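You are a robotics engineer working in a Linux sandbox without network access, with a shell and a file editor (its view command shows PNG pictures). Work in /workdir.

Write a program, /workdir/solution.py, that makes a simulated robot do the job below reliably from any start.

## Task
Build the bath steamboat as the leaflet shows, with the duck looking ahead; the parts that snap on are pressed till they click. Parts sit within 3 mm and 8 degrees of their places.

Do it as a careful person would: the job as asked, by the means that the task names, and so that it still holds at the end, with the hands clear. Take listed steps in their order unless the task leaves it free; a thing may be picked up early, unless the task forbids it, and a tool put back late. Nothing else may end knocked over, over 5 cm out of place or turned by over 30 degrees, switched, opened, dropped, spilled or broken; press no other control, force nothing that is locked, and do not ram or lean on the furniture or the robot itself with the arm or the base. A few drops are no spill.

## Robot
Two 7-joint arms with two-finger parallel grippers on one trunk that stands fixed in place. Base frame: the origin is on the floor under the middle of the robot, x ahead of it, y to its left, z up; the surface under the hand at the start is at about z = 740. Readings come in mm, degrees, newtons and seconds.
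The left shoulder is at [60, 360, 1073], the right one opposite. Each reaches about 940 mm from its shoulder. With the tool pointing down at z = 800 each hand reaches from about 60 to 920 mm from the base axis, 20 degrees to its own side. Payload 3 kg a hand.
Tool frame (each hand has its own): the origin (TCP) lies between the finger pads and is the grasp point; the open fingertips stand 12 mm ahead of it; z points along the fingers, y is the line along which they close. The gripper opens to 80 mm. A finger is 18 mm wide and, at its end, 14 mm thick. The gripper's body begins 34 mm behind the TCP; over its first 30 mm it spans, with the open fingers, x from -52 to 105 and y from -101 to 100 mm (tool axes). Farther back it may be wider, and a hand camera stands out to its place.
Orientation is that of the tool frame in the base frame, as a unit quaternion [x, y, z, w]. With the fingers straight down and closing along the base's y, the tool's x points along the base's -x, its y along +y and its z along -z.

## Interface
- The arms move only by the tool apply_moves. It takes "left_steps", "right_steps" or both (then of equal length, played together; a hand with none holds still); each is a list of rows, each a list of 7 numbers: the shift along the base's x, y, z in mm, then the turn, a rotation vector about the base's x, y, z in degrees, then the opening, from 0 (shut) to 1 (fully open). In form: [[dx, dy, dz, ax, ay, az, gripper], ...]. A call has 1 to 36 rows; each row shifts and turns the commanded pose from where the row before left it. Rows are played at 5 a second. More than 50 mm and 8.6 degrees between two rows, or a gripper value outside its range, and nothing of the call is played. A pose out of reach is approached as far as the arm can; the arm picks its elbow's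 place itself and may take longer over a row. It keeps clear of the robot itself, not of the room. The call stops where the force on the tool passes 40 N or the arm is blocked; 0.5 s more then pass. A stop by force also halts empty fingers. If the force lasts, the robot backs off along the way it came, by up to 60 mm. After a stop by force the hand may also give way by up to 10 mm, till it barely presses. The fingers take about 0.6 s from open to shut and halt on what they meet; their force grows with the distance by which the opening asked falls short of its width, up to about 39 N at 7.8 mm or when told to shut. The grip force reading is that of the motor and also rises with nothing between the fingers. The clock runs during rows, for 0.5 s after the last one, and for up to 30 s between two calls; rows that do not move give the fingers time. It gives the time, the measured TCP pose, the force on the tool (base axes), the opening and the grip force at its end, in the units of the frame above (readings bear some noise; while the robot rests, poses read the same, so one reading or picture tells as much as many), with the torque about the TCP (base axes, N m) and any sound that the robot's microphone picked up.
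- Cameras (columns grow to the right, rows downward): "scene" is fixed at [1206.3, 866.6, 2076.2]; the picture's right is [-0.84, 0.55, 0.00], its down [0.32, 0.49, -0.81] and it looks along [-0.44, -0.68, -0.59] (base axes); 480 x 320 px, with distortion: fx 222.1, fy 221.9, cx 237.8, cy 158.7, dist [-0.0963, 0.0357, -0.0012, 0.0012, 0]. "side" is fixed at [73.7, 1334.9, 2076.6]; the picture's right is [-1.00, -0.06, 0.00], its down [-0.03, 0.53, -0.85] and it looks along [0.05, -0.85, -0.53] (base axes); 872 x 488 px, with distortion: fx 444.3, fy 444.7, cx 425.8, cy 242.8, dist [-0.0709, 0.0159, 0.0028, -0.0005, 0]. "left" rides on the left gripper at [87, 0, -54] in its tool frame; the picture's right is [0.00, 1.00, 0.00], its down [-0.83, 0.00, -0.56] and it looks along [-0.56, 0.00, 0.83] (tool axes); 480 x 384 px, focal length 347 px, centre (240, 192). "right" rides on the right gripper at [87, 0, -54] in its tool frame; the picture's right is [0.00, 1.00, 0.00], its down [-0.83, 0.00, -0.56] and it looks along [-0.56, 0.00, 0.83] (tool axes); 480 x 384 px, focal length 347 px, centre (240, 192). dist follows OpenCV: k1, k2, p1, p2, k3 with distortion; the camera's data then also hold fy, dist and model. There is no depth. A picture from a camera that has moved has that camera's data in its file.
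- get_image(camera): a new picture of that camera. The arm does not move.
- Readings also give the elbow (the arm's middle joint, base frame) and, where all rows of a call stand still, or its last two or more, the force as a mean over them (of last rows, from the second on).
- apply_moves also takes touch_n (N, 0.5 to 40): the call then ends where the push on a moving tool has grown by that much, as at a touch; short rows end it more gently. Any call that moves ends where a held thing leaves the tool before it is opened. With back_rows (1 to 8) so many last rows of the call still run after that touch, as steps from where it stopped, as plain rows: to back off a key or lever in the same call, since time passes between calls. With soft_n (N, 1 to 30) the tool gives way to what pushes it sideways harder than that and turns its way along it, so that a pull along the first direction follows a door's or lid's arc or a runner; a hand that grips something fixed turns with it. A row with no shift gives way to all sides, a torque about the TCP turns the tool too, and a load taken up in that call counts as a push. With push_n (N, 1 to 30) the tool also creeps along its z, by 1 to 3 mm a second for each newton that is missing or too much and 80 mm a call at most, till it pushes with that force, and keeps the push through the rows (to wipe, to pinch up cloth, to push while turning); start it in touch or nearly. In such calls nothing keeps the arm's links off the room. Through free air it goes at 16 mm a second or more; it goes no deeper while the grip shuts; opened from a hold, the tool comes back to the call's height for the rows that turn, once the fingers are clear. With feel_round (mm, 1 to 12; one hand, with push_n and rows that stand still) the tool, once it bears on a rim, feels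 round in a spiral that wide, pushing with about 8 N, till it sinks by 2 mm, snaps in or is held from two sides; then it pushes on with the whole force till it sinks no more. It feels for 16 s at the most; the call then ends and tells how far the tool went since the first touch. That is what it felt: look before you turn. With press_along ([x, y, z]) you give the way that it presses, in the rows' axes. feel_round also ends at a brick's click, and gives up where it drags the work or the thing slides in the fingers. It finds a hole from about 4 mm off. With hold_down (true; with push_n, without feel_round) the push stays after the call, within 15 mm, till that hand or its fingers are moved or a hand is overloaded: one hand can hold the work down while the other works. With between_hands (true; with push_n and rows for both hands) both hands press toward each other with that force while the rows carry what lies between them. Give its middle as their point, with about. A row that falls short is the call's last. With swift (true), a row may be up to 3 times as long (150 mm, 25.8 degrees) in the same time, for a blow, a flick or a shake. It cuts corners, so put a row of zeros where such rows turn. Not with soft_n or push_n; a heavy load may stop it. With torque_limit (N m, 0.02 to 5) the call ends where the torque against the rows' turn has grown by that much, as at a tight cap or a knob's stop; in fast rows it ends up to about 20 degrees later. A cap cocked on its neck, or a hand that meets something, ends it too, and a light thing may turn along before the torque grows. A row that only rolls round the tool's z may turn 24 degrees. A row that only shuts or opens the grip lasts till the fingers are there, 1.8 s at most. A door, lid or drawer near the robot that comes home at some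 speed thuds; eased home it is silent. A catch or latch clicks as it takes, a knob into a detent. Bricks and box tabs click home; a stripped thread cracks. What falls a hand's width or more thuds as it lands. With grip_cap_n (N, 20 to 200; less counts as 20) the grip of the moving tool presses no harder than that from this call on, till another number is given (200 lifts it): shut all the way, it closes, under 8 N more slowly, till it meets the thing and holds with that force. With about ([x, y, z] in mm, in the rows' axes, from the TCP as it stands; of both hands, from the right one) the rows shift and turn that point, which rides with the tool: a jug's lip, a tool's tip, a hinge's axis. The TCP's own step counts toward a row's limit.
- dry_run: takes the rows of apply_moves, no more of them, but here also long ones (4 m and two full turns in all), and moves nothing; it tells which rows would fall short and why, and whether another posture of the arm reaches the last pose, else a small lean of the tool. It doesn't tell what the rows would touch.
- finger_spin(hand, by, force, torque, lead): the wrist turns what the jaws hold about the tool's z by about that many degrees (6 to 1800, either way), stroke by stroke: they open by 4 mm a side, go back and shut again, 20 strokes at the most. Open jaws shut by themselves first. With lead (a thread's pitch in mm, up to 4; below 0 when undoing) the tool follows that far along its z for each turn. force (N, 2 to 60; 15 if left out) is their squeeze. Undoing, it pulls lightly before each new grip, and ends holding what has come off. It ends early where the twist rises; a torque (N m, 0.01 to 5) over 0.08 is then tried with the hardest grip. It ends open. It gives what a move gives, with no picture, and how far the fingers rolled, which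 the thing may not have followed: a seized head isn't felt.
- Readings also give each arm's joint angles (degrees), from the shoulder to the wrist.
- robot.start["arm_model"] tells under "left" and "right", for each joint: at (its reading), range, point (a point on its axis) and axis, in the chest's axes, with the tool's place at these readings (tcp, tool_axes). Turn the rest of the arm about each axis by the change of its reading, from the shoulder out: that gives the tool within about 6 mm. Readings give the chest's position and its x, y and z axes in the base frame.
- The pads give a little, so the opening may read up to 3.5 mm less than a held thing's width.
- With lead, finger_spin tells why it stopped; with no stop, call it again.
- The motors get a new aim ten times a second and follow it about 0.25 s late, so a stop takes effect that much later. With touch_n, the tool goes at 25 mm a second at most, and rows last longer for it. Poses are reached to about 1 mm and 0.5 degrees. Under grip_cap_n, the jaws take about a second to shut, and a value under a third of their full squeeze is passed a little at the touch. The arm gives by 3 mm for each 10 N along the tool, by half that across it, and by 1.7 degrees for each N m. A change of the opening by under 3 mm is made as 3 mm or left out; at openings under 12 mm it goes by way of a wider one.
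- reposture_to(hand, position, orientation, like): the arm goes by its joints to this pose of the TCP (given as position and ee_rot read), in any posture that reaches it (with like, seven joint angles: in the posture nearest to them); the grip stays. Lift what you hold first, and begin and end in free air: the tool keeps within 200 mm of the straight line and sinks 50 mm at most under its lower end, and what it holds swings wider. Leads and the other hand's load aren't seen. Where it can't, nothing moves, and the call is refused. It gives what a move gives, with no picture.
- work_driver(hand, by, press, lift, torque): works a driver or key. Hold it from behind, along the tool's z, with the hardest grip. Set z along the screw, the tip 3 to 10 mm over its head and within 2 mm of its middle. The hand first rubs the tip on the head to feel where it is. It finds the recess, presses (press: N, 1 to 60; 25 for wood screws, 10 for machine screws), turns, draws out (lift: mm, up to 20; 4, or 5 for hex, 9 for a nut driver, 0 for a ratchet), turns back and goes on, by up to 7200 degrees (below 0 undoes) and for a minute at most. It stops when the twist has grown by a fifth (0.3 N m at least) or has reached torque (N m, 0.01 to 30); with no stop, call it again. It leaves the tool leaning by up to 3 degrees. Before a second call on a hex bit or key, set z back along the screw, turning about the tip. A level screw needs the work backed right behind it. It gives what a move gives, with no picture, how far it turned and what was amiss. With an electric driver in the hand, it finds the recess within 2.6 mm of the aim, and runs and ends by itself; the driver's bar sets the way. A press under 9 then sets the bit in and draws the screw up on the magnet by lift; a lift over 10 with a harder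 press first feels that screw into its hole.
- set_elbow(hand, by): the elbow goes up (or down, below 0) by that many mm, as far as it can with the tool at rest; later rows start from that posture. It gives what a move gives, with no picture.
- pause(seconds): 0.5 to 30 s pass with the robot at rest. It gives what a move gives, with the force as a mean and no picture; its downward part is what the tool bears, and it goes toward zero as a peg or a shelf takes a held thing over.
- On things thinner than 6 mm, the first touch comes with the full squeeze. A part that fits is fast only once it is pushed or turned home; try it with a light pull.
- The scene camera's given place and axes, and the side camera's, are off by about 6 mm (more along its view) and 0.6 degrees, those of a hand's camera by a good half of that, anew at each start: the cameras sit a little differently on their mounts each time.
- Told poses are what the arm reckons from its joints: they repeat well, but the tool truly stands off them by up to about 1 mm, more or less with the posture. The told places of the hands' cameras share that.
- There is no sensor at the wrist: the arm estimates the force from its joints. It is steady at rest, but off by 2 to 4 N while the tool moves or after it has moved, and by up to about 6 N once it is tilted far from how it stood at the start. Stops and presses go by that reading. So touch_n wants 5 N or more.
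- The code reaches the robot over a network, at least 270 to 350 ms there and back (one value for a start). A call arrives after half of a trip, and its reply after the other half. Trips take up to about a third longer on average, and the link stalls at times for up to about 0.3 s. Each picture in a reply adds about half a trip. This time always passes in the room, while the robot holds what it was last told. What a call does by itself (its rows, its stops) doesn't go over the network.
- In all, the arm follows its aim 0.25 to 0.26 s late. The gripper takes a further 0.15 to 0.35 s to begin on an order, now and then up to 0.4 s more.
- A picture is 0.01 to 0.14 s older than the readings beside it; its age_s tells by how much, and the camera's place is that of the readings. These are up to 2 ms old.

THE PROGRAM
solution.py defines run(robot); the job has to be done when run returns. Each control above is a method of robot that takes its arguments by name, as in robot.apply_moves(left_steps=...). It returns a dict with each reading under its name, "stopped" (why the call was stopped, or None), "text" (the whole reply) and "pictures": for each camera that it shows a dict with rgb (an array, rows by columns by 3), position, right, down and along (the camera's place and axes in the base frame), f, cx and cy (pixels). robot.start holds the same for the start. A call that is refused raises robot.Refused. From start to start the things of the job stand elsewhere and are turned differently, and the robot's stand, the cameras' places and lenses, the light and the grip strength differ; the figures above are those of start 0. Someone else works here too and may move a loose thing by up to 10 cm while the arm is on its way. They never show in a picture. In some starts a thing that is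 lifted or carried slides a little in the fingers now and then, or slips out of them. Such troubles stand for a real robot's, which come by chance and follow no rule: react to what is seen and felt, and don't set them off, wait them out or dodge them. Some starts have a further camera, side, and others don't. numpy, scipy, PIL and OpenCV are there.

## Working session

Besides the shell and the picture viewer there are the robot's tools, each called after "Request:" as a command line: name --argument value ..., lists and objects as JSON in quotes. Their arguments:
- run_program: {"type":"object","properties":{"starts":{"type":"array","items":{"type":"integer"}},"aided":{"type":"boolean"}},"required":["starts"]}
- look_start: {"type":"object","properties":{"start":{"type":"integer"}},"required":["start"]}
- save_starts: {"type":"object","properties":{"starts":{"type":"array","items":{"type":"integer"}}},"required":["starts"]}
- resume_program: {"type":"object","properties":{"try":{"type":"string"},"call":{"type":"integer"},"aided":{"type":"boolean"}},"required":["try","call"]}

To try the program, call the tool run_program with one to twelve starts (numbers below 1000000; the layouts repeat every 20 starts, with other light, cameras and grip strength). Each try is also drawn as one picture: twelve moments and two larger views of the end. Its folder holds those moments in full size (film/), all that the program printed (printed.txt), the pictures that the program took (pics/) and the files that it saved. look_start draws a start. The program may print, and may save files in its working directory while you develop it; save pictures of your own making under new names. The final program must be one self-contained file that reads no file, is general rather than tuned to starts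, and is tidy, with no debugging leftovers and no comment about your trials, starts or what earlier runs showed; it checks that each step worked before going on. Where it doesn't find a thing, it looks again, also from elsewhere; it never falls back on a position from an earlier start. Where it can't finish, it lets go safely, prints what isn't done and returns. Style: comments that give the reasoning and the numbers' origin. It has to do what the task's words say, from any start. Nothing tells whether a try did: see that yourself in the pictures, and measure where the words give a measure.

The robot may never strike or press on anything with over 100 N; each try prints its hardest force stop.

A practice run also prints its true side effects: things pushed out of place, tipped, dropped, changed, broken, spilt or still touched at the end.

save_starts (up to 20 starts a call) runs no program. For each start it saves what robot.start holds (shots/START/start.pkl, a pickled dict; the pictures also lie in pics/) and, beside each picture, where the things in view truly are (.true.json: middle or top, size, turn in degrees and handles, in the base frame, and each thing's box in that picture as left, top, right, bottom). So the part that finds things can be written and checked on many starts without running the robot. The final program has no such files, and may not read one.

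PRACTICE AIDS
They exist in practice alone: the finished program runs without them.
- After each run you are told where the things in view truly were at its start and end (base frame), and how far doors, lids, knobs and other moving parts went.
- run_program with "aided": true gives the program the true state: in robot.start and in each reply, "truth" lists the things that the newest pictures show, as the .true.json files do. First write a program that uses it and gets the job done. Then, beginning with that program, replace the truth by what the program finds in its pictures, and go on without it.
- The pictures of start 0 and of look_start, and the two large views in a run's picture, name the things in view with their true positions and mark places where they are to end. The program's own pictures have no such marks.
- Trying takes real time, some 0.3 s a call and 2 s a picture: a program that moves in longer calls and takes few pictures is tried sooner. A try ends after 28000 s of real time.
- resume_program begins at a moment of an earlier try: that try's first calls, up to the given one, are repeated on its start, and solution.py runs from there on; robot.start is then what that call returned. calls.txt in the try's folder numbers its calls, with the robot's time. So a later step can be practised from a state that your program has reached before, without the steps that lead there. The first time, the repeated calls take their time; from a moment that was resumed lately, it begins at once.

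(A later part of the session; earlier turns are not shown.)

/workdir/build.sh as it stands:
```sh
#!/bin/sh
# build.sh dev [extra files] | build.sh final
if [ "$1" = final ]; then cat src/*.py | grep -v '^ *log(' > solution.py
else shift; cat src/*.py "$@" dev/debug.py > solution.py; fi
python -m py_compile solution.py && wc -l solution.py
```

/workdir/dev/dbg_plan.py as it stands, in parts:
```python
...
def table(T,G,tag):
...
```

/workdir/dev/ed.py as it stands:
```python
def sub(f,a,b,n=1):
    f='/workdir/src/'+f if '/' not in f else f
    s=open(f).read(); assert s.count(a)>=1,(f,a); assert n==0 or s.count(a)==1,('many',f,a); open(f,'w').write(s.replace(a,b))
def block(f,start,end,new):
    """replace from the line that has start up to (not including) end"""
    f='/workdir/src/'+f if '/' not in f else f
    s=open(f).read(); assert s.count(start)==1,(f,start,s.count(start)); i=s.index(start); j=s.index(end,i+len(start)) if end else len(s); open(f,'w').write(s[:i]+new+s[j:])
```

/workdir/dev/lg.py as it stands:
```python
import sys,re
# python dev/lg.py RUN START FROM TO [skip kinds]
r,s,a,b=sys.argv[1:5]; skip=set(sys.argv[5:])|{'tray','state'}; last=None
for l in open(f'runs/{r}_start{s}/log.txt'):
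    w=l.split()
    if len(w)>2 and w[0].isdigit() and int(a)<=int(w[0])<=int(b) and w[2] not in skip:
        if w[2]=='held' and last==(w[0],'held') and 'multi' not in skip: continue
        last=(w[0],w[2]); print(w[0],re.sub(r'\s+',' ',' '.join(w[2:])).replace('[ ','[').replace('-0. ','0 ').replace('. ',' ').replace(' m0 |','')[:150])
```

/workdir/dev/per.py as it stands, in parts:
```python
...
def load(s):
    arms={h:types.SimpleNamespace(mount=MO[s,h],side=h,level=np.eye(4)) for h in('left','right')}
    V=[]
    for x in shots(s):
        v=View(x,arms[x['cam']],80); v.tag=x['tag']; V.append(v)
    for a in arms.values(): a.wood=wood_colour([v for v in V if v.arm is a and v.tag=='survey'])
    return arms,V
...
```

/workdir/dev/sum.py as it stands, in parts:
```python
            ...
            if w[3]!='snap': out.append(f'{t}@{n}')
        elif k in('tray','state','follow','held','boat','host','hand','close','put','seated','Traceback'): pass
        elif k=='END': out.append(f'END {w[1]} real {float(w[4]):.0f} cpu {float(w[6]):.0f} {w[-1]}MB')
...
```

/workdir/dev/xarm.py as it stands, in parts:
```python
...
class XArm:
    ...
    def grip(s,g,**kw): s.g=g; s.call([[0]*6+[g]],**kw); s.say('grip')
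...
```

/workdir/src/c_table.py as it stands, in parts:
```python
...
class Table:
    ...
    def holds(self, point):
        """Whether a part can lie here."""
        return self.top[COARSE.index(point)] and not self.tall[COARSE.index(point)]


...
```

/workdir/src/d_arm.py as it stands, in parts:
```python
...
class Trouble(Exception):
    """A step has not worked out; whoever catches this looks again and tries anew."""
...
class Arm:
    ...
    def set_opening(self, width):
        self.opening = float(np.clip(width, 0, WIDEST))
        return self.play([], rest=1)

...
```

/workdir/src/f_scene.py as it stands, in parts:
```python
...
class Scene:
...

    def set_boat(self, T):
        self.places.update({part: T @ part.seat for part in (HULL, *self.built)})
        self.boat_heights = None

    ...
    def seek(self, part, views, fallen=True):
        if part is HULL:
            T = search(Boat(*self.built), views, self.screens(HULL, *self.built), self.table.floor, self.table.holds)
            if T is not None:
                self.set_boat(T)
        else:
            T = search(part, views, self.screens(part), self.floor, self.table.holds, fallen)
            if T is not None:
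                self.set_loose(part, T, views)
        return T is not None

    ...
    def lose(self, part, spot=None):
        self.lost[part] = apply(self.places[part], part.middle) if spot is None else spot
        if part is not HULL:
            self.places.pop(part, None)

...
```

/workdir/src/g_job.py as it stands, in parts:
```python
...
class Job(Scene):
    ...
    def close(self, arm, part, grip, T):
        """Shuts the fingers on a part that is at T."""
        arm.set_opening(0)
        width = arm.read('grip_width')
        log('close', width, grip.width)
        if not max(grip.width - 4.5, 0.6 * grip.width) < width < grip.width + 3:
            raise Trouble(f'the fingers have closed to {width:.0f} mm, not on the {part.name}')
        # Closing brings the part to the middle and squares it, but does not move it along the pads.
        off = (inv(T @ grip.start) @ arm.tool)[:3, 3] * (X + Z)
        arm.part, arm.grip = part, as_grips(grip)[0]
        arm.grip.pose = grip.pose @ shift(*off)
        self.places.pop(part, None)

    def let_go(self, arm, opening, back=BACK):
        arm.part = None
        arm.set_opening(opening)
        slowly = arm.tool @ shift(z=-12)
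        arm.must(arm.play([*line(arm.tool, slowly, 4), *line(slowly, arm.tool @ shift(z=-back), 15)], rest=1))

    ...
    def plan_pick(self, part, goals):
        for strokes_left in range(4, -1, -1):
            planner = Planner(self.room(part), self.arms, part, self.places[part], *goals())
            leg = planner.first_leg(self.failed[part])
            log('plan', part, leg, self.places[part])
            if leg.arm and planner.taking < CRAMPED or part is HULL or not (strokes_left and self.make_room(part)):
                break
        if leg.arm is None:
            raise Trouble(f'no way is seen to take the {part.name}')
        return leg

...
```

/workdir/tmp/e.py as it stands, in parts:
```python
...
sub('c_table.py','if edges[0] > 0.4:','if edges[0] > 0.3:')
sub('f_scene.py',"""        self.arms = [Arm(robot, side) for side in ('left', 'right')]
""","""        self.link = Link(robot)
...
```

View /workdir/runs/026_start18/film.png

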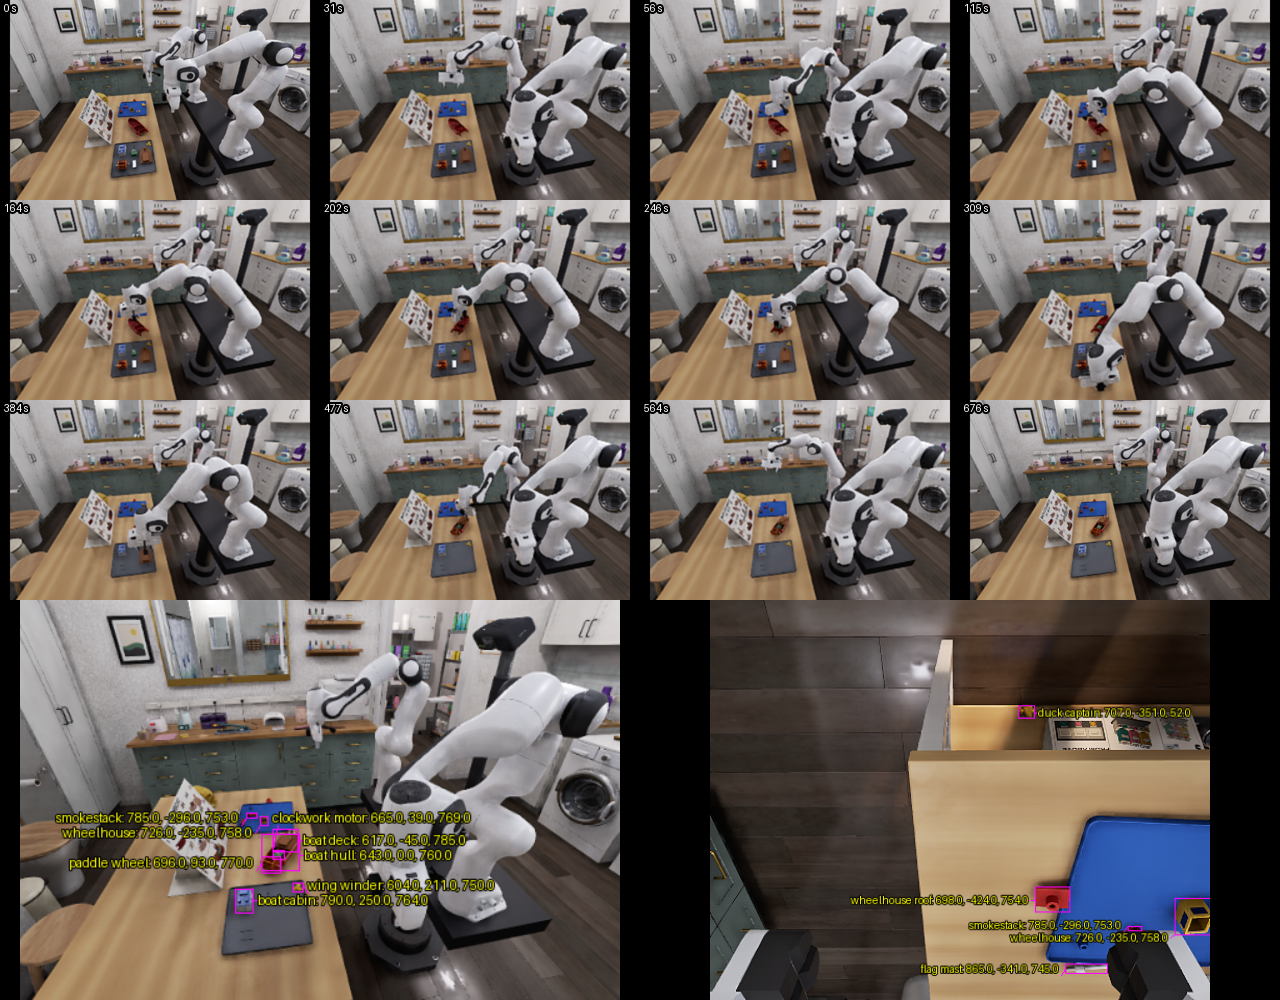

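```bash
cd /workdir && cat src/c_table.py && python dev/lg.py 026 15 180 200 boat host tray | cut -c1-150; python dev/lg.py 026 19 240 275 boat host tray | cut -c1-150;  python dev/lg.py 026 19 538 562 boat host tray | cut -c1-150
```

```text
# ======================================================================================
# The table and what stands on it
# ======================================================================================

class Grid:
    """A map of the arms' reach on the table; its rows run along x, its columns along y."""
    LOW, HIGH = np.array([340, -820]), np.array([1160, 820])

    def __init__(self, cell):
        self.cell, self.size = cell, tuple((self.HIGH - self.LOW) // cell)

    def index(self, points):
        at = np.clip(np.rint((np.asarray(points)[..., :2] - self.LOW) / self.cell), 0, np.subtract(self.size, 1))
        return at[..., 0].astype(int), at[..., 1].astype(int)

    def points(self, z):
        xy = np.moveaxis(np.indices(self.size), 0, -1) * self.cell + self.LOW
        return np.dstack([xy, np.full(self.size, z)])

    def polygon(self, points):
        """The cells inside the convex hull of these points."""
        outline = cv2.convexHull(np.int32(16 * (points[:, 1::-1] - self.LOW[::-1]) / self.cell))
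        return cv2.fillConvexPoly(np.zeros(self.size, np.uint8), outline, 1, shift=4) > 0

    def disc(self, radius):
        return cv2.getStructuringElement(cv2.MORPH_ELLIPSE, (2 * round(radius / self.cell) + 1,) * 2)

    def grown(self, mask, by):
        return (cv2.dilate if by > 0 else cv2.erode)(np.uint8(mask), self.disc(abs(by))) > 0

    def distance_to(self, mask):
        return self.cell * cv2.distanceTransform(np.uint8(~mask), cv2.DIST_L2, 5)

    def taken_from(self, other):
        """A map from the other grid, in this one."""
        return cv2.resize(other.astype('f'), self.size[::-1], interpolation=cv2.INTER_NEAREST)


COARSE, FINE = Grid(4), Grid(1)


class Table:
    """What stays put: the table top, the two trays, and tall things at the back such as the leaflet."""

    def __init__(self, views, hull):
        wood, seen, *floors = self._plan_views(views, ['wood', None, *TRAYS])
        self.trays = [self._find_tray(views, rim, colour, wood) for rim, colour in zip(TRAYS.values(), floors)]
        outlines = [apply(T, rim.corners) for rim, T in self.trays]
        trays = COARSE.polygon(outlines[0]) | COARSE.polygon(outlines[1])
        places = COARSE.points(TABLE)
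        _, patches, sizes, _ = cv2.connectedComponentsWithStats(np.uint8(COARSE.grown((wood > 0.5) | trays, -8)))
        top = places[patches == 1 + sizes[1:, cv2.CC_STAT_AREA].argmax()]
        self.top = COARSE.polygon(np.vstack([top, top + 300 * X]))
        # Whatever is big, not wood and runs on out of sight is taken to rise like the leaflet: at 70 degrees.
        strange = self.top & (cv2.medianBlur(np.uint8(wood > 0.5), 9) == 0) & (seen > 0.5)
        strange &= ~COARSE.grown(trays | COARSE.polygon(apply(hull, HULL.corners)), 12)
        strange = COARSE.grown(COARSE.grown(strange, -12), 12)
        _, patches = cv2.connectedComponents(np.uint8(strange))
        beyond = COARSE.grown((seen < 0.5) & (places[..., 0] > np.vstack(outlines)[:, 0].max()), 8)
        self.tall = np.maximum.accumulate(strange & np.isin(patches, patches[beyond]))
        rise = np.cumsum(self.tall, 0) * COARSE.cell * np.tan(np.radians(70))
        rise = cv2.dilate(np.minimum(rise, 280).astype('f'), np.ones((1, 9)))
        before = ~np.maximum.accumulate(COARSE.grown(self.top, 20)) & self.top.any(0)       # the air at the near edge
        self.bare, self.rise = FINE.taken_from(TABLE - 200 * before), FINE.taken_from(rise)
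        self._map_trays()
        # How far each place is from the edge of what was seen of the table.
        self.inland = COARSE.distance_to(~self.top | self.tall | (cv2.medianBlur(np.uint8(seen > 0.5), 5) == 0))

    def _map_trays(self):
        self.ground = self.bare.copy()
        for rim, T in self.trays:
            self.ground[FINE.polygon(apply(T, rim.corners))] = TABLE + TRAY_FLOOR
        self.heights = self.ground + self.rise
        for rim, T in self.trays:
            raise_heights(self.heights, rim, T)

    def follow_trays(self, view, others):
        """The trays are light, so a touch may have shifted one by a few mm."""
        for k, (rim, T) in enumerate(self.trays):
            found, edges = fit(rim, T, [view], near(T, [1, 1, 0.05, 0.02, 0.02, 0.5]), (6, 4, 2.5, 1.5), others)
            log('tray', k, difference(found, T), edges * 100)
            if edges[0] > 0.3:
                self.trays[k] = rim, found
        self._map_trays()

    @staticmethod
    def _plan_views(views, colours):
        """Maps of these colours (None: of what is seen at all), each place from the view most nearly above it."""
        places = COARSE.points(TABLE + TRAY_FLOOR)
        maps, nearest = np.zeros((len(colours), *COARSE.size), 'f'), np.full(COARSE.size, np.inf)
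        for view in views:
            pixels = view.project(places)
            distance = np.linalg.norm(places - view.camera[:3, 3], axis=2)
            better = view.shows(pixels) & (sample(view.paint(view.screens), pixels) == 0) & (distance < nearest)
            nearest[better] = distance[better]
            for plan, colour in zip(maps, colours):
                plan[better] = sample(cv2.blur(view.match[colour], (3, 3)), pixels)[better] if colour else 1
        return maps

    @staticmethod
    def _find_tray(views, rim, colour, wood):
        """The tray is where its colour lies inside its outline, and wood outside."""
        guesses, across = [], np.moveaxis(np.indices((121, 121)) - 60, 0, -1) * COARSE.cell
        for yaw in range(-45, 45, 2):
            out = (abs(across @ turn(Z, yaw)[:2, :2]) - rim.corners.max(0)[:2]).max(2)
            score = (cv2.filter2D(colour, -1, np.float32(abs(out + 12) < 12), borderType=cv2.BORDER_CONSTANT)
                     + cv2.filter2D(wood, -1, np.float32(abs(out - 12) < 12), borderType=cv2.BORDER_CONSTANT))
            guesses.append((score.max(), yaw, COARSE.points(TABLE).reshape(-1, 3)[score.argmax()]))
        _, yaw, place = max(guesses, key=lambda guess: guess[0])
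        T = shift(*place) @ turn(Z, yaw)
        views = sorted(views, key=lambda view: off_centre(view, place))[:3]
        return rim, fit(rim, T, views, near(T, [20, 20, 0.05, 0.02, 0.02, 5]), (10, 6, 3, 2))[0]

    def floor(self, points):
        """The height of the table, or of a tray's floor, under these points."""
        on_tray = [(abs(apply(inv(T), points)[:, :2]) < rim.corners.max(0)[:2] - 6).all(1) for rim, T in self.trays]
        return TABLE + TRAY_FLOOR * np.any(on_tray, axis=0)

    def holds(self, point):
        """Whether a part can lie here."""
        return self.top[COARSE.index(point)] and not self.tall[COARSE.index(point)]


def raise_heights(heights, shape, T):
    """Enters the upper side of a shape into a map of heights."""
    planes = shape.planes @ inv(T)
    for solid, faces in zip(shape.solids, np.split(planes, shape.plane_start[1:])):
        corners = apply(T, solid)
        (i0, i1), (j0, j1) = FINE.index([corners.min(0) - 1, corners.max(0) + 1])
        xy = np.moveaxis(np.mgrid[i0:i1 + 1, j0:j1 + 1], 0, -1) + FINE.LOW
        roofs = faces[faces[:, 2] > 0.05]
        top = np.minimum((-(xy @ roofs[:, :2].T + roofs[:, 3]) / roofs[:, 2]).min(2), corners[:, 2].max())
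        sides = ConvexHull(corners[:, :2]).equations
        inside = (xy @ sides[:, :2].T + sides[:, 2]).max(2) < 0.3
        patch = heights[i0:i1 + 1, j0:j1 + 1]
        patch[inside] = np.maximum(patch, np.maximum(top, corners[:, 2].min()))[inside]
182 seated ring r [-0.8 -0.9 1.4 0.7 -0.2 0 ] e [74] err [-0.1 -1 0.9] yaw 90 tilt 1/0
182 plan duck r table c8.1 w36 tilt50 tw0 at [543 -278 754.] real 450s
184 follow duck r [0.6 -0.1 -0.1 -3.7 -2.9 -0.1] e [69 67] m94 | err [0.6 0.2 0.8] yaw -1 tilt 83/82
184 plan duck r table c8.0 w36 tilt46 tw0 at [544 -278 753.] real 469s
187 follow duck r [0 -0.1 -0.5 -3.1 -1.9 -0.5] e [69 69 66] m95 | err [0.6 0.1 0.5] yaw -0 tilt 80/82
191 approach [0.5 0.1 -0.4 0 0.3 -0.3]
192 close 32.1 36.0
193 held duck r [-2.6 -0.3 -2.1 -3.6 0.5 3.6] e [67] err [-0.2 -0.2 2.3] yaw 0 tilt 81/81
195 held duck r [-0.3 0 0 -0.5 0.1 0.2] e [63] err [0.3 -0.2 2.3] yaw -0 tilt 81/81
195 plan duck NONE [546 -275.8 793.7] [0.3 0.9 0.2]
195 TROUBLE the duck is held awkwardly
199 held duck r [-0.4 0.2 0.1 -0.5 0.2 0.2] e [60] err [0.2 0.4 1.2] yaw 0 tilt 80/80
242 seated duck l [-0.1 -1.7 -1.1 -0.9 0.1 -0.6] e [59] err [-0.4 -2.3 -2.4] yaw 0 tilt 1/0
242 plan winder NONE [611.4 108.2 752.1] [0 1 -0.1]
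244 follow winder l [-1 -0.2 0.5 1.3 3.8 -0.4] e [72 69] m100 | err [-1 -0.5 1.1] yaw -0 tilt 92/104
244 strokes 202 118
244 stroke winder [-1 40 581.7 70.1 773.2 20.1 37.5 0 12.8 0 ]
248 approach [0.6 -0.1 0.6 -0.1 0.1 0.1]
252 found winder [602 114.9 756.3] [0 0.9 -0.3] 1
252 plan winder r hand c5.9 w14 tilt17 tw0 at [602 115 756.] real 617s
255 follow winder r [1.3 1.1 -1.5 2.5 6.6 0.2] e [67 71] m97 | err [0.1 0.6 0.1] yaw 0 tilt 103/104
255 plan winder NONE [603.8 115.9 753.3] [0 1 -0.2]
258 follow winder l [-1 -1.1 0.7 0.2 -0.4 -0.2] e [68 67 72] m99 | err [-0.8 -0.4 0.9] yaw 0 tilt 104/104
258 strokes 204 106
258 stroke winder [-2.2 40 567.4 80.8 767.4 54.3 52.7 0 8 0 ]
261 approach [0.6 -0.1 -0.2 -0.1 0.1 -0.3]
265 found winder [611.1 134.4 754.5] [0.2 1 -0.2] 1
265 plan winder r hand c5.4 w14 tilt11 tw0 at [611 134 754.] real 666s
268 follow winder r [0.6 0.7 -1.7 8.5 3.7 0.6] e [68 71] m83 | err [0.4 0.7 0.1] yaw -0 tilt 103/104
268 plan winder l hand c5.9 w14 tilt17 tw0 at [612 135 753.] real 682s
271 follow winder l [-0.2 -0.5 0.6 0.4 0 -0.2] e [67 67 67] m91 | err [0.2 0.2 0.8] yaw -0 tilt 103/104
275 approach [0.4 0.5 0.4 -0.2 -0.1 -0.1]
539 seated roof r [-0.1 0.8 -0.9 1.4 -0.2 0.5] e [66] err [0.6 1 -0.3] yaw 0 tilt 1/0
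539 plan mast r hand c6.3 w6 tilt9 tw0 at [834 -516 758.] real 1366s
541 follow mast r [0.6 -0.2 -1.9 2.2 2.9 0.4] e [66 74 73] m92 | err [0.5 0.4 0 ] yaw -0 tilt 96/96
541 plan mast r hand c11.7 w6 tilt39 tw40 at [835 -516 755.] real 1384s
545 follow mast r [-0.3 0.4 0.4 -0.3 0.2 0 ] e [71 65 74 73] m96 | err [0.2 0.8 0.4] yaw -0 tilt 97/96
550 approach [-0.3 -0.4 0.1 0 -0.4 -0.1]
551 close 0.0 6.0
551 TROUBLE the fingers have closed to 0 mm, not on
558 found mast [836.5 -472.9 756.9] [-0.2 1 -0.1] 1
558 plan mast r hand c5.9 w6 tilt13 tw0 at [837 -473 757.] real 1430s
561 follow mast r [-0.1 -0.3 -0.6 3 -5.2 0.5] e [65 73] m89 | err [0.9 0.8 0.6] yaw 0 tilt 95/95
561 plan mast r hand c8.1 w6 tilt18 tw0 at [837 -473 754.] real 1447s
```

```bash
cd /workdir && python - <<'E'
import sys; sys.path.insert(0,'dev')
from ed import *
sub('g_job.py', '''        """Shuts the fingers on a part that is at T."""
        arm.set_opening(0)
''', '''        """Shuts the fingers on a part that is at T. If they catch it otherwise than planned, they let go on the spot."""
        opening = arm.opening
        arm.set_opening(0)
''')
sub('g_job.py', """< width < grip.width + 3:
""", """< width < grip.width + 3:
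            self.let_go(arm, opening)
""")
sub('g_job.py', """        if leg.arm is None:
            raise Trouble(f'no way is seen""", """        if leg.arm is None:
            self.lose(part)
            raise Trouble(f'no way is seen""")
sub('f_scene.py', """    def set_boat(self, T):""", '''    def may_lie_at(self, point):
        """Whatever looks like a part but is off the table or out of reach is something else."""
        return self.table.holds(point) and min(np.linalg.norm((point - arm.chain.shoulder)[:2]) for arm in self.arms) < 950

    def set_boat(self, T):''')
sub('f_scene.py', "self.table.floor, self.table.holds)", "self.table.floor, self.may_lie_at)")
sub('f_scene.py', "self.floor, self.table.holds, fallen)", "self.floor, self.may_lie_at, fallen)")
E
./build.sh dev
sed -i "s/elif k in('tray','state',/elif k in('camera','flag','strokes','tray','state',/" dev/sum.py
```

```text
2364 solution.py
```

Request:
run_program --starts '[18,6,8,9,11]' --aided true

```text
start 18: the program ran to its end; ended at 1331 s after 601 calls; force stops 0; side effects: none; picture: runs/027_start18/film.png
truly, at the start (base frame, mm): boat hull middle [687.0, 17.0, 760.0], turned -60.0 degrees; ballast bar middle [710.0, 370.0, 752.0], turned -90.0 degrees; clockwork motor middle [710.0, 285.0, 767.0], turned -90.0 degrees; paddle wheel middle [780.0, 374.0, 770.0], turned -90.0 degrees; flag mast middle [865.0, -341.0, 745.0], turned -150.0 degrees; life ring middle [666.0, -213.0, 749.0], turned 175.0 degrees; wing winder middle [604.0, 211.0, 750.0], turned 162.0 degrees; boat deck middle [637.0, 302.0, 759.0], turned -90.0 degrees; boat cabin middle [790.0, 250.0, 764.0], turned -90.0 degrees; smokestack middle [827.0, -231.0, 753.0], turned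 -180.0 degrees; smokestack middle [786.0, -296.0, 753.0], turned 105.0 degrees; wheelhouse middle [727.0, -236.0, 758.0], turned -84.0 degrees; wheelhouse roof middle [698.0, -424.0, 754.0], turned -176.0 degrees; duck captain middle [603.0, -307.0, 756.0], turned -146.0 degrees; boat tray middle [715.0, -277.0, 749.0], turned -93.0 degrees; boat fittings tray middle [715.0, 305.0, 746.0], turned -90.0 degrees
truly, at the end (base frame, mm): boat hull middle [646.0, -1.0, 760.0], turned -118.0 degrees; ballast bar middle [632.0, -26.0, 754.0], turned 62.0 degrees; clockwork motor middle [667.0, 38.0, 769.0], turned 62.0 degrees; paddle wheel middle [696.0, 92.0, 770.0], turned 62.0 degrees; flag mast middle [632.0, -29.0, 877.0], turned -117.0 degrees; life ring middle [605.0, -78.0, 784.0], turned 62.0 degrees; wing winder middle [667.0, 38.0, 796.0], turned 62.0 degrees; boat deck middle [622.0, -47.0, 785.0], turned -118.0 degrees; boat cabin middle [635.0, -23.0, 800.0], turned -118.0 degrees; smokestack middle [655.0, -10.0, 831.0], turned -50.0 degrees; smokestack middle [634.0, 2.0, 831.0], turned -50.0 degrees; wheelhouse middle [626.0, -38.0, 823.0], turned -118.0 degrees; wheelhouse roof middle [626.0, -38.0, 843.0], turned 64.0 degrees; duck captain middle [604.0, -80.0, 811.0], turned -119.0 degrees
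Mishap: the fingers have closed to 32 mm, not on the duck.
The boat is built.

start 6: the program ran to its end; ended at 1465 s after 672 calls; force stops 0; side effects: none; picture: runs/027_start6/film.png
truly, at the start (base frame, mm): boat hull middle [696.0, -4.0, 760.0], turned -125.0 degrees; ballast bar middle [551.0, 363.0, 748.0], turned 14.0 degrees; clockwork motor middle [710.0, 285.0, 767.0], turned -90.0 degrees; paddle wheel middle [780.0, 374.0, 770.0], turned -90.0 degrees; flag mast middle [824.0, -340.0, 749.0], turned 2.0 degrees; life ring middle [665.0, -273.0, 749.0], turned -5.0 degrees; wing winder middle [594.0, 155.0, 746.0], turned 20.0 degrees; boat deck middle [637.0, 302.0, 759.0], turned -90.0 degrees; boat cabin middle [787.0, 292.0, 764.0], turned 144.0 degrees; smokestack middle [862.0, -134.0, 749.0], turned -69.0 degrees; smokestack middle [899.0, -237.0, 749.0], turned 14.0 degrees; wheelhouse middle [611.0, -274.0, 758.0], turned 95.0 degrees; wheelhouse roof middle [690.0, -368.0, 756.0], turned 106.0 degrees; duck captain middle [656.0, -447.0, 752.0], turned -89.0 degrees; boat fittings tray middle [716.0, 305.0, 746.0], turned -90.0 degrees; boat tray middle [715.0, -285.0, 749.0], turned -90.0 degrees
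truly, at the end (base frame, mm): boat hull middle [645.0, -21.0, 760.0], turned -120.0 degrees; ballast bar middle [631.0, -47.0, 754.0], turned 60.0 degrees; clockwork motor middle [667.0, 17.0, 769.0], turned 60.0 degrees; paddle wheel middle [698.0, 71.0, 770.0], turned -120.0 degrees; flag mast middle [630.0, -47.0, 877.0], turned -120.0 degrees; life ring middle [602.0, -96.0, 784.0], turned -120.0 degrees; wing winder middle [667.0, 17.0, 796.0], turned 60.0 degrees; boat deck middle [619.0, -66.0, 785.0], turned -120.0 degrees; boat cabin middle [633.0, -42.0, 800.0], turned -120.0 degrees; smokestack middle [654.0, -30.0, 831.0], turned -172.0 degrees; smokestack middle [633.0, -18.0, 831.0], turned -31.0 degrees; wheelhouse middle [624.0, -58.0, 823.0], turned 60.0 degrees; wheelhouse roof middle [624.0, -58.0, 843.0], turned 60.0 degrees; duck captain middle [601.0, -99.0, 811.0], turned -123.0 degrees
Mishap: the hull has slipped out of the fingers.
Mishap: the motor has slipped out of the fingers.
Mishap: stopped in row 6 (left hand): the held thing left the tool; the commanded pose is now the measured one.
Mishap: the stack has slid too far in the fingers.
Mishap: the mast does not sit right.
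The boat is built.

start 8: the program ran to its end; ended at 1230 s after 556 calls; force stops 1, the hardest at 78 N; side effects: none; picture: runs/027_start8/film.png
truly, at the start (base frame, mm): boat hull middle [718.0, -60.0, 760.0], turned -27.0 degrees; ballast bar middle [639.0, 351.0, 752.0], turned 174.0 degrees; clockwork motor middle [710.0, 235.0, 767.0], turned -90.0 degrees; paddle wheel middle [780.0, 324.0, 770.0], turned -90.0 degrees; flag mast middle [849.0, -356.0, 747.0], turned 164.0 degrees; life ring middle [601.0, -310.0, 749.0], turned 158.0 degrees; wing winder middle [725.0, 161.0, 750.0], turned 116.0 degrees; boat deck middle [637.0, 252.0, 759.0], turned -90.0 degrees; boat cabin middle [794.0, 247.0, 764.0], turned -23.0 degrees; smokestack middle [816.0, -220.0, 753.0], turned -92.0 degrees; smokestack middle [843.0, -183.0, 749.0], turned -14.0 degrees; wheelhouse middle [721.0, -302.0, 758.0], turned 6.0 degrees; wheelhouse roof middle [669.0, -439.0, 756.0], turned 136.0 degrees; duck captain middle [753.0, -430.0, 756.0], turned -19.0 degrees; boat tray middle [715.0, -335.0, 749.0], turned -90.0 degrees; boat fittings tray middle [715.0, 255.0, 746.0], turned -90.0 degrees
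truly, at the end (base frame, mm): boat hull middle [623.0, -34.0, 760.0], turned -88.0 degrees; ballast bar middle [624.0, -63.0, 754.0], turned 91.0 degrees; clockwork motor middle [622.0, 10.0, 769.0], turned -88.0 degrees; paddle wheel middle [622.0, 73.0, 770.0], turned 92.0 degrees; flag mast middle [624.0, -66.0, 877.0], turned -90.0 degrees; life ring middle [626.0, -120.0, 784.0], turned 91.0 degrees; wing winder middle [622.0, 10.0, 796.0], turned 91.0 degrees; boat deck middle [624.0, -86.0, 785.0], turned -88.0 degrees; boat cabin middle [624.0, -58.0, 800.0], turned -89.0 degrees; smokestack middle [611.0, -37.0, 831.0], turned -171.0 degrees; smokestack middle [635.0, -36.0, 831.0], turned 180.0 degrees; wheelhouse middle [624.0, -76.0, 823.0], turned -89.0 degrees; wheelhouse roof middle [624.0, -76.0, 843.0], turned -88.0 degrees; duck captain middle [625.0, -123.0, 811.0], turned -89.0 degrees; boat tray middle [705.0, -368.0, 749.0], turned -75.0 degrees
Mishap: the roof has slipped out of the fingers.
Mishap: the mast has slipped out of the fingers.
The boat is built.

start 9: the program ran to its end; ended at 1249 s after 573 calls; force stops 0; side effects: none; picture: runs/027_start9/film.png
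truly, at the start (base frame, mm): boat hull middle [712.0, -83.0, 760.0], turned -158.0 degrees; ballast bar middle [709.0, 275.0, 752.0], turned -88.0 degrees; clockwork motor middle [711.0, 190.0, 767.0], turned -88.0 degrees; paddle wheel middle [778.0, 281.0, 770.0], turned -88.0 degrees; flag mast middle [815.0, -475.0, 749.0], turned -12.0 degrees; life ring middle [657.0, -328.0, 749.0], turned 13.0 degrees; wing winder middle [713.0, 125.0, 758.0], turned -88.0 degrees; boat deck middle [638.0, 204.0, 759.0], turned -88.0 degrees; boat cabin middle [784.0, 185.0, 764.0], turned 106.0 degrees; smokestack middle [823.0, -306.0, 753.0], turned -130.0 degrees; smokestack middle [873.0, -278.0, 749.0], turned 77.0 degrees; wheelhouse middle [740.0, -338.0, 758.0], turned -2.0 degrees; wheelhouse roof middle [685.0, -419.0, 756.0], turned 172.0 degrees; duck captain middle [752.0, -392.0, 756.0], turned 103.0 degrees; boat fittings tray middle [716.0, 210.0, 746.0], turned -88.0 degrees; boat tray middle [715.0, -385.0, 749.0], turned -90.0 degrees
truly, at the end (base frame, mm): boat hull middle [625.0, -84.0, 760.0], turned -91.0 degrees; ballast bar middle [625.0, -113.0, 754.0], turned 89.0 degrees; clockwork motor middle [626.0, -40.0, 769.0], turned -91.0 degrees; paddle wheel middle [627.0, 22.0, 770.0], turned -91.0 degrees; flag mast middle [625.0, -114.0, 877.0], turned -92.0 degrees; life ring middle [625.0, -170.0, 784.0], turned -1.0 degrees; wing winder middle [626.0, -40.0, 796.0], turned -89.0 degrees; boat deck middle [625.0, -136.0, 785.0], turned -91.0 degrees; boat cabin middle [625.0, -108.0, 800.0], turned -91.0 degrees; smokestack middle [613.0, -87.0, 831.0], turned 40.0 degrees; smokestack middle [637.0, -87.0, 831.0], turned -24.0 degrees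; wheelhouse middle [625.0, -126.0, 823.0], turned -91.0 degrees; wheelhouse roof middle [625.0, -126.0, 843.0], turned -91.0 degrees; duck captain middle [624.0, -173.0, 811.0], turned -91.0 degrees; boat tray middle [703.0, -371.0, 749.0], turned -90.0 degrees
truly, parts that move: brown carton left bottom flap turns from 90 (shut) to 0 (open) degrees: 0 at the start, 0 to 0 on the way, 0 at the end
Mishap: the fingers meet something on their way to the part.
The boat is built.

start 11: the program ran to its end; ended at 1532 s after 691 calls; force stops 0; side effects: none; picture: runs/027_start11/film.png
truly, at the start (base frame, mm): boat hull middle [714.0, -119.0, 760.0], turned -171.0 degrees; ballast bar middle [710.0, 320.0, 752.0], turned -90.0 degrees; clockwork motor middle [710.0, 235.0, 767.0], turned -90.0 degrees; paddle wheel middle [780.0, 324.0, 770.0], turned -90.0 degrees; flag mast middle [869.0, -371.0, 745.0], turned -144.0 degrees; life ring middle [635.0, -265.0, 749.0], turned -90.0 degrees; wing winder middle [710.0, 170.0, 758.0], turned -90.0 degrees; boat deck middle [637.0, 252.0, 759.0], turned -90.0 degrees; boat cabin middle [805.0, 244.0, 764.0], turned 143.0 degrees; smokestack middle [788.0, -228.0, 753.0], turned -93.0 degrees; smokestack middle [904.0, -280.0, 749.0], turned 112.0 degrees; wheelhouse middle [731.0, -268.0, 758.0], turned 67.0 degrees; wheelhouse roof middle [756.0, -500.0, 752.0], turned 137.0 degrees; duck captain middle [611.0, -447.0, 757.0], turned 38.0 degrees; boat fittings tray middle [715.0, 255.0, 746.0], turned -90.0 degrees; steamboat leaflet middle [1007.0, 70.0, 873.0], turned -92.0 degrees
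truly, at the end (base frame, mm): boat hull middle [622.0, -42.0, 760.0], turned -87.0 degrees; ballast bar middle [624.0, -71.0, 754.0], turned 94.0 degrees; clockwork motor middle [620.0, 2.0, 769.0], turned -87.0 degrees; paddle wheel middle [617.0, 65.0, 770.0], turned -87.0 degrees; flag mast middle [624.0, -72.0, 877.0], turned -89.0 degrees; life ring middle [627.0, -128.0, 784.0], turned 3.0 degrees; wing winder middle [620.0, 2.0, 796.0], turned -87.0 degrees; boat deck middle [625.0, -94.0, 785.0], turned -87.0 degrees; boat cabin middle [623.0, -66.0, 800.0], turned -87.0 degrees; smokestack middle [610.0, -45.0, 831.0], turned 0.0 degrees; smokestack middle [634.0, -44.0, 831.0], turned -60.0 degrees; wheelhouse middle [624.0, -84.0, 823.0], turned -87.0 degrees; wheelhouse roof middle [624.0, -84.0, 843.0], turned -86.0 degrees; duck captain middle [627.0, -131.0, 811.0], turned -88.0 degrees
Mishap: the motor has slipped out of the fingers.
Mishap: stopped in row 5 (left hand): the held thing left the tool; the commanded pose is now the measured one.
Mishap: the duck has slipped out of the fingers.
Mishap: the stack has slipped out of the fingers.
Mishap: the wheelhouse has slipped out of the fingers.
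The boat is built.
```

```bash
cd /workdir && python dev/sum.py 027
```

```text
start6: | hull@28 <37 STOP stopped in row 8 (left hand): the held thing left the tool; the commanded pose is now> <37 TROUBLE the hull has slipped out of the fingers> <40 found hull [695.7 -2.5 740.2] [0. -0. 1.] 1> | motor@59 l-home3.5w32 <70 STOP stopped in row 7 (left hand): the held thing left the tool; the commanded pose is now> <70 TROUBLE the motor has slipped out of the fingers> <75 found motor [707.7 269.7 745.3] [-0. 0. 1.] 1> <87 STOP stopped in row 6 (left hand): the held thing left the tool; the commanded pose is now> <87 TROUBLE stopped in row 6 (left hand): the held t> <91 SLID [-1.4 1.7 15.4 -1.3 -6.5 3.2]> | ballast@125 <143 SLID [1. 0. 1.6 0.1 0.3 -0.2]> | deck@173 <175 found deck [633.5 333.3 744.3] [-0. -0. 1.] 1> | duck@232 r-table11.2w41 r-hand6.3w36 | winder@306 l-hand7.3w34 <321 SLID [2.2 -0.2 3. 0.3 -4.8 -0.6]> | cabin@352 <363 SLID [-0.2 0.1 2.8 0.1 -0.8 -0.1]> | stack@379 r-table9.4w44 r-hand3.4w17 r-table7.0w18 <478 SLID [2.6 -0.5 5.5 0.5 -2.4 0. ]> peck@487:13.9>13.7 <489 TROUBLE the stack has slid too far in the finger> | wheelho@529 <542 SLID [0. 0.1 3.4 -0.1 0.7 -0. ]> | mast@593 r-hand7.9w6 <636 TROUBLE the mast does not sit right> END 1465s real 1686 cpu 235 501MB
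start8: | hull@28 <31 found hull [736.6 20.7 739.2] [0. 0. 1.] 1> | ring@148 peck@171:6.1>6.0 | duck@174 r-hand7.1w36 | winder@221 l-hand7.5w34 | stack@298 r-table15.3w17tw13 NONE <303 stroke stack [-3.9 80. 855.8 -159.3 769.2 -33. 84.3 0. 32. 0. ]> <310 found stack [859. -153. 749.] [-0. 1. 0.] 1> r-table7.2w18 <321 SLID [6.6 0. 8.1 0. 10.5 0.1]> r-hand6.0w17 | roof@439 heard thud@452 <452 STOP stopped in row 14 (right hand): the held thing left the tool; the commanded pose is n> <452 TROUBLE the roof has slipped out of the fingers> <457 found roof [639.6 -227. 744.5] [0. -0. 1.] 1> <484 STOP stopped in row 2 (right hand): the force on the tool passed its limit at 78 N (the re> | mast@487 r-hand10.7w13tw40 <501 TROUBLE the mast has slipped out of the fingers> <508 found mast [811.2 -375.7 753.4] [0.4 -0.9 0. ] 1> r-hand4.4w6 <522 SLID [0.1 0.1 3.6 -0. 1.2 -0. ]> END 1230s real 1416 cpu 211 500MB
start9: | ballast@72 l-table5.8w50 | duck@197 r-hand7.7w36 | stack@309 r-table9.3w44 r-hand3.4w17 r-hand7.1w17 | wheelho@423 peck@449:6.6>5.1 | mast@491 NONE <493 stroke mast [0. 40. 802.8 -439.8 765.6 -12.1 14.5 0. 12.8 1. ]> <502 found mast [820.5 -429.1 755.6] [0.2 1. -0.1] 1> r-hand4.4w13 touch@513 <513 TROUBLE the fingers meet something on their way> <520 found mast [820.8 -428.5 752.8] [0.1 1. -0.1] 1> r-hand8.6w6 END 1249s real 1449 cpu 186 496MB
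start11: | motor@48 <63 STOP stopped in row 3 (left hand): the held thing left the tool; the commanded pose is now> <63 TROUBLE the motor has slipped out of the fingers> <70 found motor [710.8 234.8 744.9] [0. -0. 1.] 1> <85 SLID [-8.7 0.1 10.6 0.3 -23.4 0.3]> peck@95:10.5>10.5 <97 SLID [6.4 -0.2 7.8 0. 18. -0.6]> | ballast@104 l-table5.8w50 | deck@168 <170 found deck [648.3 306.3 744.1] [-0. -0. 1.] 1> <179 STOP stopped in row 5 (left hand): the held thing left the tool; the commanded pose is now> <179 TROUBLE stopped in row 5 (left hand): the held t> <186 found deck [647.8 306.1 744.1] [0. 0. 1.] 1> | duck@238 r-table7.9w36 <270 STOP stopped in row 8 (right hand): the held thing left the tool; the commanded pose is no> <270 TROUBLE the duck has slipped out of the fingers> <275 found duck [691. -351.3 759.9] [-0.2 -1. -0.1] 1> r-hand6.4w36 <290 SLID [-0.7 -0.8 1.7 -2.4 -2.9 1.9]> | stack@380 r-hand9.6w17tw25 r-hand5.9w17 <461 STOP stopped in row 14 (left hand): the held thing left the tool; the commanded pose is no> <461 TROUBLE the stack has slipped out of the fingers> <470 found stack [809.3 22.2 749. ] [0. 1. 0.] 1> l-table6.5w18 | wheelho@523 heard thud@536 <536 STOP stopped in row 7 (right hand): the held thing left the tool; the commanded pose is no> <536 TROUBLE the wheelhouse has slipped out of the fi> <543 found wheelhouse [762.8 -398.6 772. ] [0. 0. -1.] 1> r-hand4.6w28 | mast@625 r-table13.4w6 r-hand3.4w13 END 1532s real 1736 cpu 223 505MB
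start18: | ballast@76 l-table5.8w50 | duck@194 r-hand7.5w36 <204 TROUBLE the fingers have closed to 32 mm, not on> <212 found duck [614.1 -321.3 760.8] [-0.1 1. -0.2] 1> | winder@264 NONE <266 stroke winder [-1.1 4. 578.4 204.1 769. 29.5 22.7 0. 10. 0. ]> <275 found winder [628.5 218.1 754. ] [-0.1 1. -0.2] 1> l-hand6.0w14 | stack@353 r-table8.4w44 <365 SLID [1.1 0.2 11.1 -0.8 0.9 -0. ]> r-hand3.3w17 r-hand3.4w17 | wheelho@475 <491 SLID [-0.3 -0.1 3.8 0.2 1.4 0. ]> | mast@534 r-table14.0w6 <546 SLID [-6.1 0. 4.9 0. -9.7 -0. ]> r-hand3.4w13 END 1331s real 1545 cpu 211 509MB
```

```bash
cd /workdir && python dev/lg.py 027 8 470 522 boat | cut -c1-170; grep -n "tray 1" runs/027_start8/log.txt | tr -s ' ' | awk '{print}' | cut -c1-90 | tail -22; python dev/lg.py 027 8 296 312 boat | cut -c1-170; grep 'STOP' runs/027_start8/log.txt | cut -c1-300
```

```text
474 held roof r [-0.2 0 0 0.2 0 -0.2] e [57] err [-0.1 -0.1 0 ] yaw -1 tilt 0/1
474 host wheelhouse r [0.1 0 0.1 -0.1 0.2 -0.5] e [65] err [-0.1 -1.9 0.2] yaw -0 tilt 0/0
476 peck roof 3.9 [0.1 0.8 1.8]
484 heard snap
484 STOP stopped in row 2 (right hand): the force on the tool passed its limit at 78 N (the readings are from after the stop); the commanded pose is now t
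484 press roof -0.4 [-1 0.8 2.5] True -1
487 seated roof r [-0.1 0.8 -0.8 0.8 -0.4 -0.1] e [65] err [0.4 -0.1 -0.5] yaw -1 tilt 1/0
487 plan mast r hand c10.7 w13 tilt5 tw40 at [830 -388 750.] real 1232s
489 follow mast r [-0.3 0.5 0.2 0.9 1.5 0.8] e [67 73 74] m79 | err [0.7 -1.7 0.7] yaw -0 tilt 85/84
489 plan mast r hand c12.9 w13 tilt5 tw40 at [830 -388 750.] real 1246s
491 follow mast r [0 0 0.1 -0.1 0.2 0.1] e [66 67 72 74] m78 | err [0.7 -1.7 0.7] yaw -0 tilt 85/84
498 approach [-0.3 -0.6 0.6 0 0.1 0.4]
499 close 10.5 12.8
500 held mast r [1.6 -5.8 -0.4 2 -0.1 19.5] e [35] err [13.5 -7.8 -5.4] yaw -22 tilt 85/88
501 TROUBLE the mast has slipped out of the fingers
508 found mast [811.2 -375.7 753.4] [0.4 -0.9 0 ] 1
508 plan mast r hand c4.4 w6 tilt9 tw0 at [811 -376 753.] real 1293s
510 follow mast r [1 -1.1 -2.7 -7.4 -20.1 -2.5] e [64 72] m86 | err [-1 -2.5 0.8] yaw -0 tilt 80/79
510 plan mast r hand c4.9 w6 tilt11 tw0 at [810 -376 751.] real 1312s
512 follow mast r [0.1 0.1 -3 -0.5 -0.4 -0.1] e [65 65 72] m85 | err [-0.9 -2.4 1 ] yaw -0 tilt 80/79
518 approach [0.2 0 -0.4 0.2 -0.3 0 ]
519 close 4.3 6.0
520 held mast r [-0.3 0.3 0.1 0 0.1 -0.1] e [25] err [-0.7 -2.2 4.4] yaw 1 tilt 79/79
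522 held mast r [0 0 0 0 0 -0.] e [47] err [-0.8 -2.1 4.9] yaw -0 tilt 79/79
522 SLID [0.1 0.1 3.6 0 1.2 0 ]
522 plan mast r hand c3.0 w6 tilt10 tw1 at [811 -375 788.] real 1333s
21: 53 172s tray 1 [0. 0. 0. 0. 0. 0.] [0.]
40: 73 208s tray 1 [0. 0. 0. 0. 0. 0.] [0.]
58: 99 255s tray 1 [0. 0. 0. 0. 0. 0.] [0.]
76:120 295s tray 1 [0. 0. 0. 0. 0. 0.] [0.]
95:151 353s tray 1 [-0.8 -0.7 0. -0. -0. -0.3] [31.4]
115:176 396s tray 1 [ 1.2 0.3 0. -0. -0. -0.4] [30.6]
143:223 492s tray 1 [0. 0. 0. 0. 0. 0.] [0.]
173:275 590s tray 1 [0. 0. 0. 0. 0. 0.] [0.]
194:301 654s tray 1 [-0.3 0.5 -0. -0. 0. 0.4] [28.3]
198:303 659s tray 1 [-1.2 1.9 -0. -0. 0. 0.6] [45.1]
206:312 708s tray 1 [-1.4 0.4 -0. -0. 0. -0.3] [44.4]
218:328 749s tray 1 [ 2. -1.6 -0. 0. -0. 0.3] [59.7]
222:330 763s tray 1 [-0.5 -0.8 0. -0. -0. 0. ] [57.9]
226:332 771s tray 1 [ 0.2 0.2 -0. 0. 0. 0.1] [60.5]
248:368 834s tray 1 [ 0.6 1.7 0. -0. 0. 0.3] [33.4]
277:410 925s tray 1 [-0.7 -1.6 0. -0. 0. -0.4] [55.2]
298:441 978s tray 1 [ 0.9 1.1 0. -0. -0. -0.4] [40.7]
313:459 1013s tray 1 [-2.6 -0.7 0. 0. -0. 0.3] [52.5]
336:489 1063s tray 1 [ 1.2 1.3 -0. -0. 0. 0.2] [54.1]
340:491 1074s tray 1 [-0. -0.3 -0. -0. 0. 0. ] [55.4]
350:510 1129s tray 1 [ 2.5 -3.5 -0. -0. 0. 0.4] [15.7]
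354:512 1139s tray 1 [ 2.5 -2.2 -0. -0. 0. 0.3] [14.4]
298 seated cabin l [0 0.2 0.4 0 0.2 -0.2] e [69] err [1.4 0.1 0.1] yaw -0 tilt 0/0
298 plan stack r table c15.3 w17 tilt23 tw13 at [866 -189 749.] real 738s
301 follow stack r [-0.2 0.3 0 0.2 0.1 -0.7] e [70 72 72] m96 | err [1.3 -1.9 0.3] yaw -88 tilt 90/89
301 plan stack NONE [865.7 -189.3 749.3] [0 1 0.]
303 follow stack r [0.2 0 -0.1 -0.1 -0.1 0.1] e [73 70 73 72] m97 | err [1.4 -1.8 0.2] yaw -88 tilt 90/89
303 strokes 208 184
303 stroke stack [-3.9 80 855.8 -159.3 769.2 -33 84.3 0 32 0 ]
306 approach [0.3 -0.4 2.4 0.1 -0.3 0 ]
310 found stack [859 -153 749.] [0 1 0.] 1
310 plan stack r table c7.2 w18 tilt22 tw0 at [859 -153 749.] real 814s
312 follow stack r [-0.1 0.5 -0.2 0.5 -0.1 0.6] e [70 71] m96 | err [1 -1.7 -0.1] yaw -2 tilt 90/89
452  998s    STOP stopped in row 14 (right hand): the held thing left the tool; the commanded pose is now the measured one
484 1051s    STOP stopped in row 2 (right hand): the force on the tool passed its limit at 78 N (the readings are from after the stop); the commanded pose is now the me
```

```bash
cd /workdir && python - <<'E'
import pickle,numpy as np
np.set_printoptions(precision=1,suppress=True,linewidth=200)
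from scipy.spatial.transform import Rotation as R
J=pickle.load(open('runs/027_start8/joints.pkl','rb'))
for j in J:
    if 476<=j[0]<=487: print(j[0],j[1][:6],j[5],j[6],R.from_quat(j[7]).as_matrix()[:,2].round(2))
rec=pickle.load(open('runs/027_start8/crops.pkl','rb'))[1]
last=None
for r in rec:
    for t in r['truth']:
        if t['name']=='boat tray':
            k=(tuple(np.round(t['centre'][:2])),round(t['yaw']))
            if k!=last: print(r['n'],r['kind'],r['name'],k); last=k
E
sed -n 478,486p runs/027_start8/calls.txt
```

```text
476 apply_ [ 29.1  30.1  -2.5 109.2   1.7  40.9 -48.1] [622.8 -77.  860.2] [-0. -0. -1.]
477 apply_ [ 29.1  30.2  -2.5 109.2   1.6  40.8 -47.9] [622.9 -77.  860.1] [-0. -0. -1.]
478 apply_ [ 29.1  30.2  -2.5 109.1   1.6  40.9 -47.9] [623.1 -76.9 860. ] [-0. -0. -1.]
479 apply_ [ 29.1  30.3  -2.5 109.    1.6  40.9 -47.9] [623.3 -76.9 859.9] [-0. -0. -1.]
480 apply_ [ 29.   30.3  -2.4 109.1   1.7  40.8 -48. ] [623.4 -76.9 859.9] [-0. -0. -1.]
481 apply_ [ 29.   30.4  -2.4 109.    1.7  40.7 -48. ] [623.7 -76.8 859.8] [ 0. -0. -1.]
482 apply_ [ 29.   30.3  -2.4 109.1   1.7  40.5 -47.9] [623.8 -76.7 859.8] [ 0. -0. -1.]
483 apply_ [ 29.   30.3  -2.4 109.2   1.7  40.3 -47.8] [623.9 -76.  859.6] [ 0. -0. -1.]
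484 apply_ [ 28.9  30.7  -2.3 109.2   1.7  39.9 -47.9] [624.4 -76.1 855.9] [ 0.  0. -1.]
485 apply_ [ 28.9  30.7  -2.3 109.2   1.7  39.9 -47.8] [624.3 -76.  855.9] [ 0.  0. -1.]
486 apply_ [ 28.7  24.4  -2.1 108.6   1.1  46.7 -47.5] [624.3 -76.  918.1] [ 0.  0. -1.]
31 boat boat ((np.float64(715.0), np.float64(-335.0)), -90)
500 held mast ((np.float64(703.0), np.float64(-369.0)), -76)
510 follow mast ((np.float64(705.0), np.float64(-368.0)), -75)
478 1043.4 s apply_moves
479 1044.6 s apply_moves
480 1045.8 s apply_moves
481 1047.0 s apply_moves
482 1048.2 s apply_moves
483 1049.5 s apply_moves
484 1050.9 s apply_moves
485 1052.2 s apply_moves
486 1054.6 s apply_moves
```

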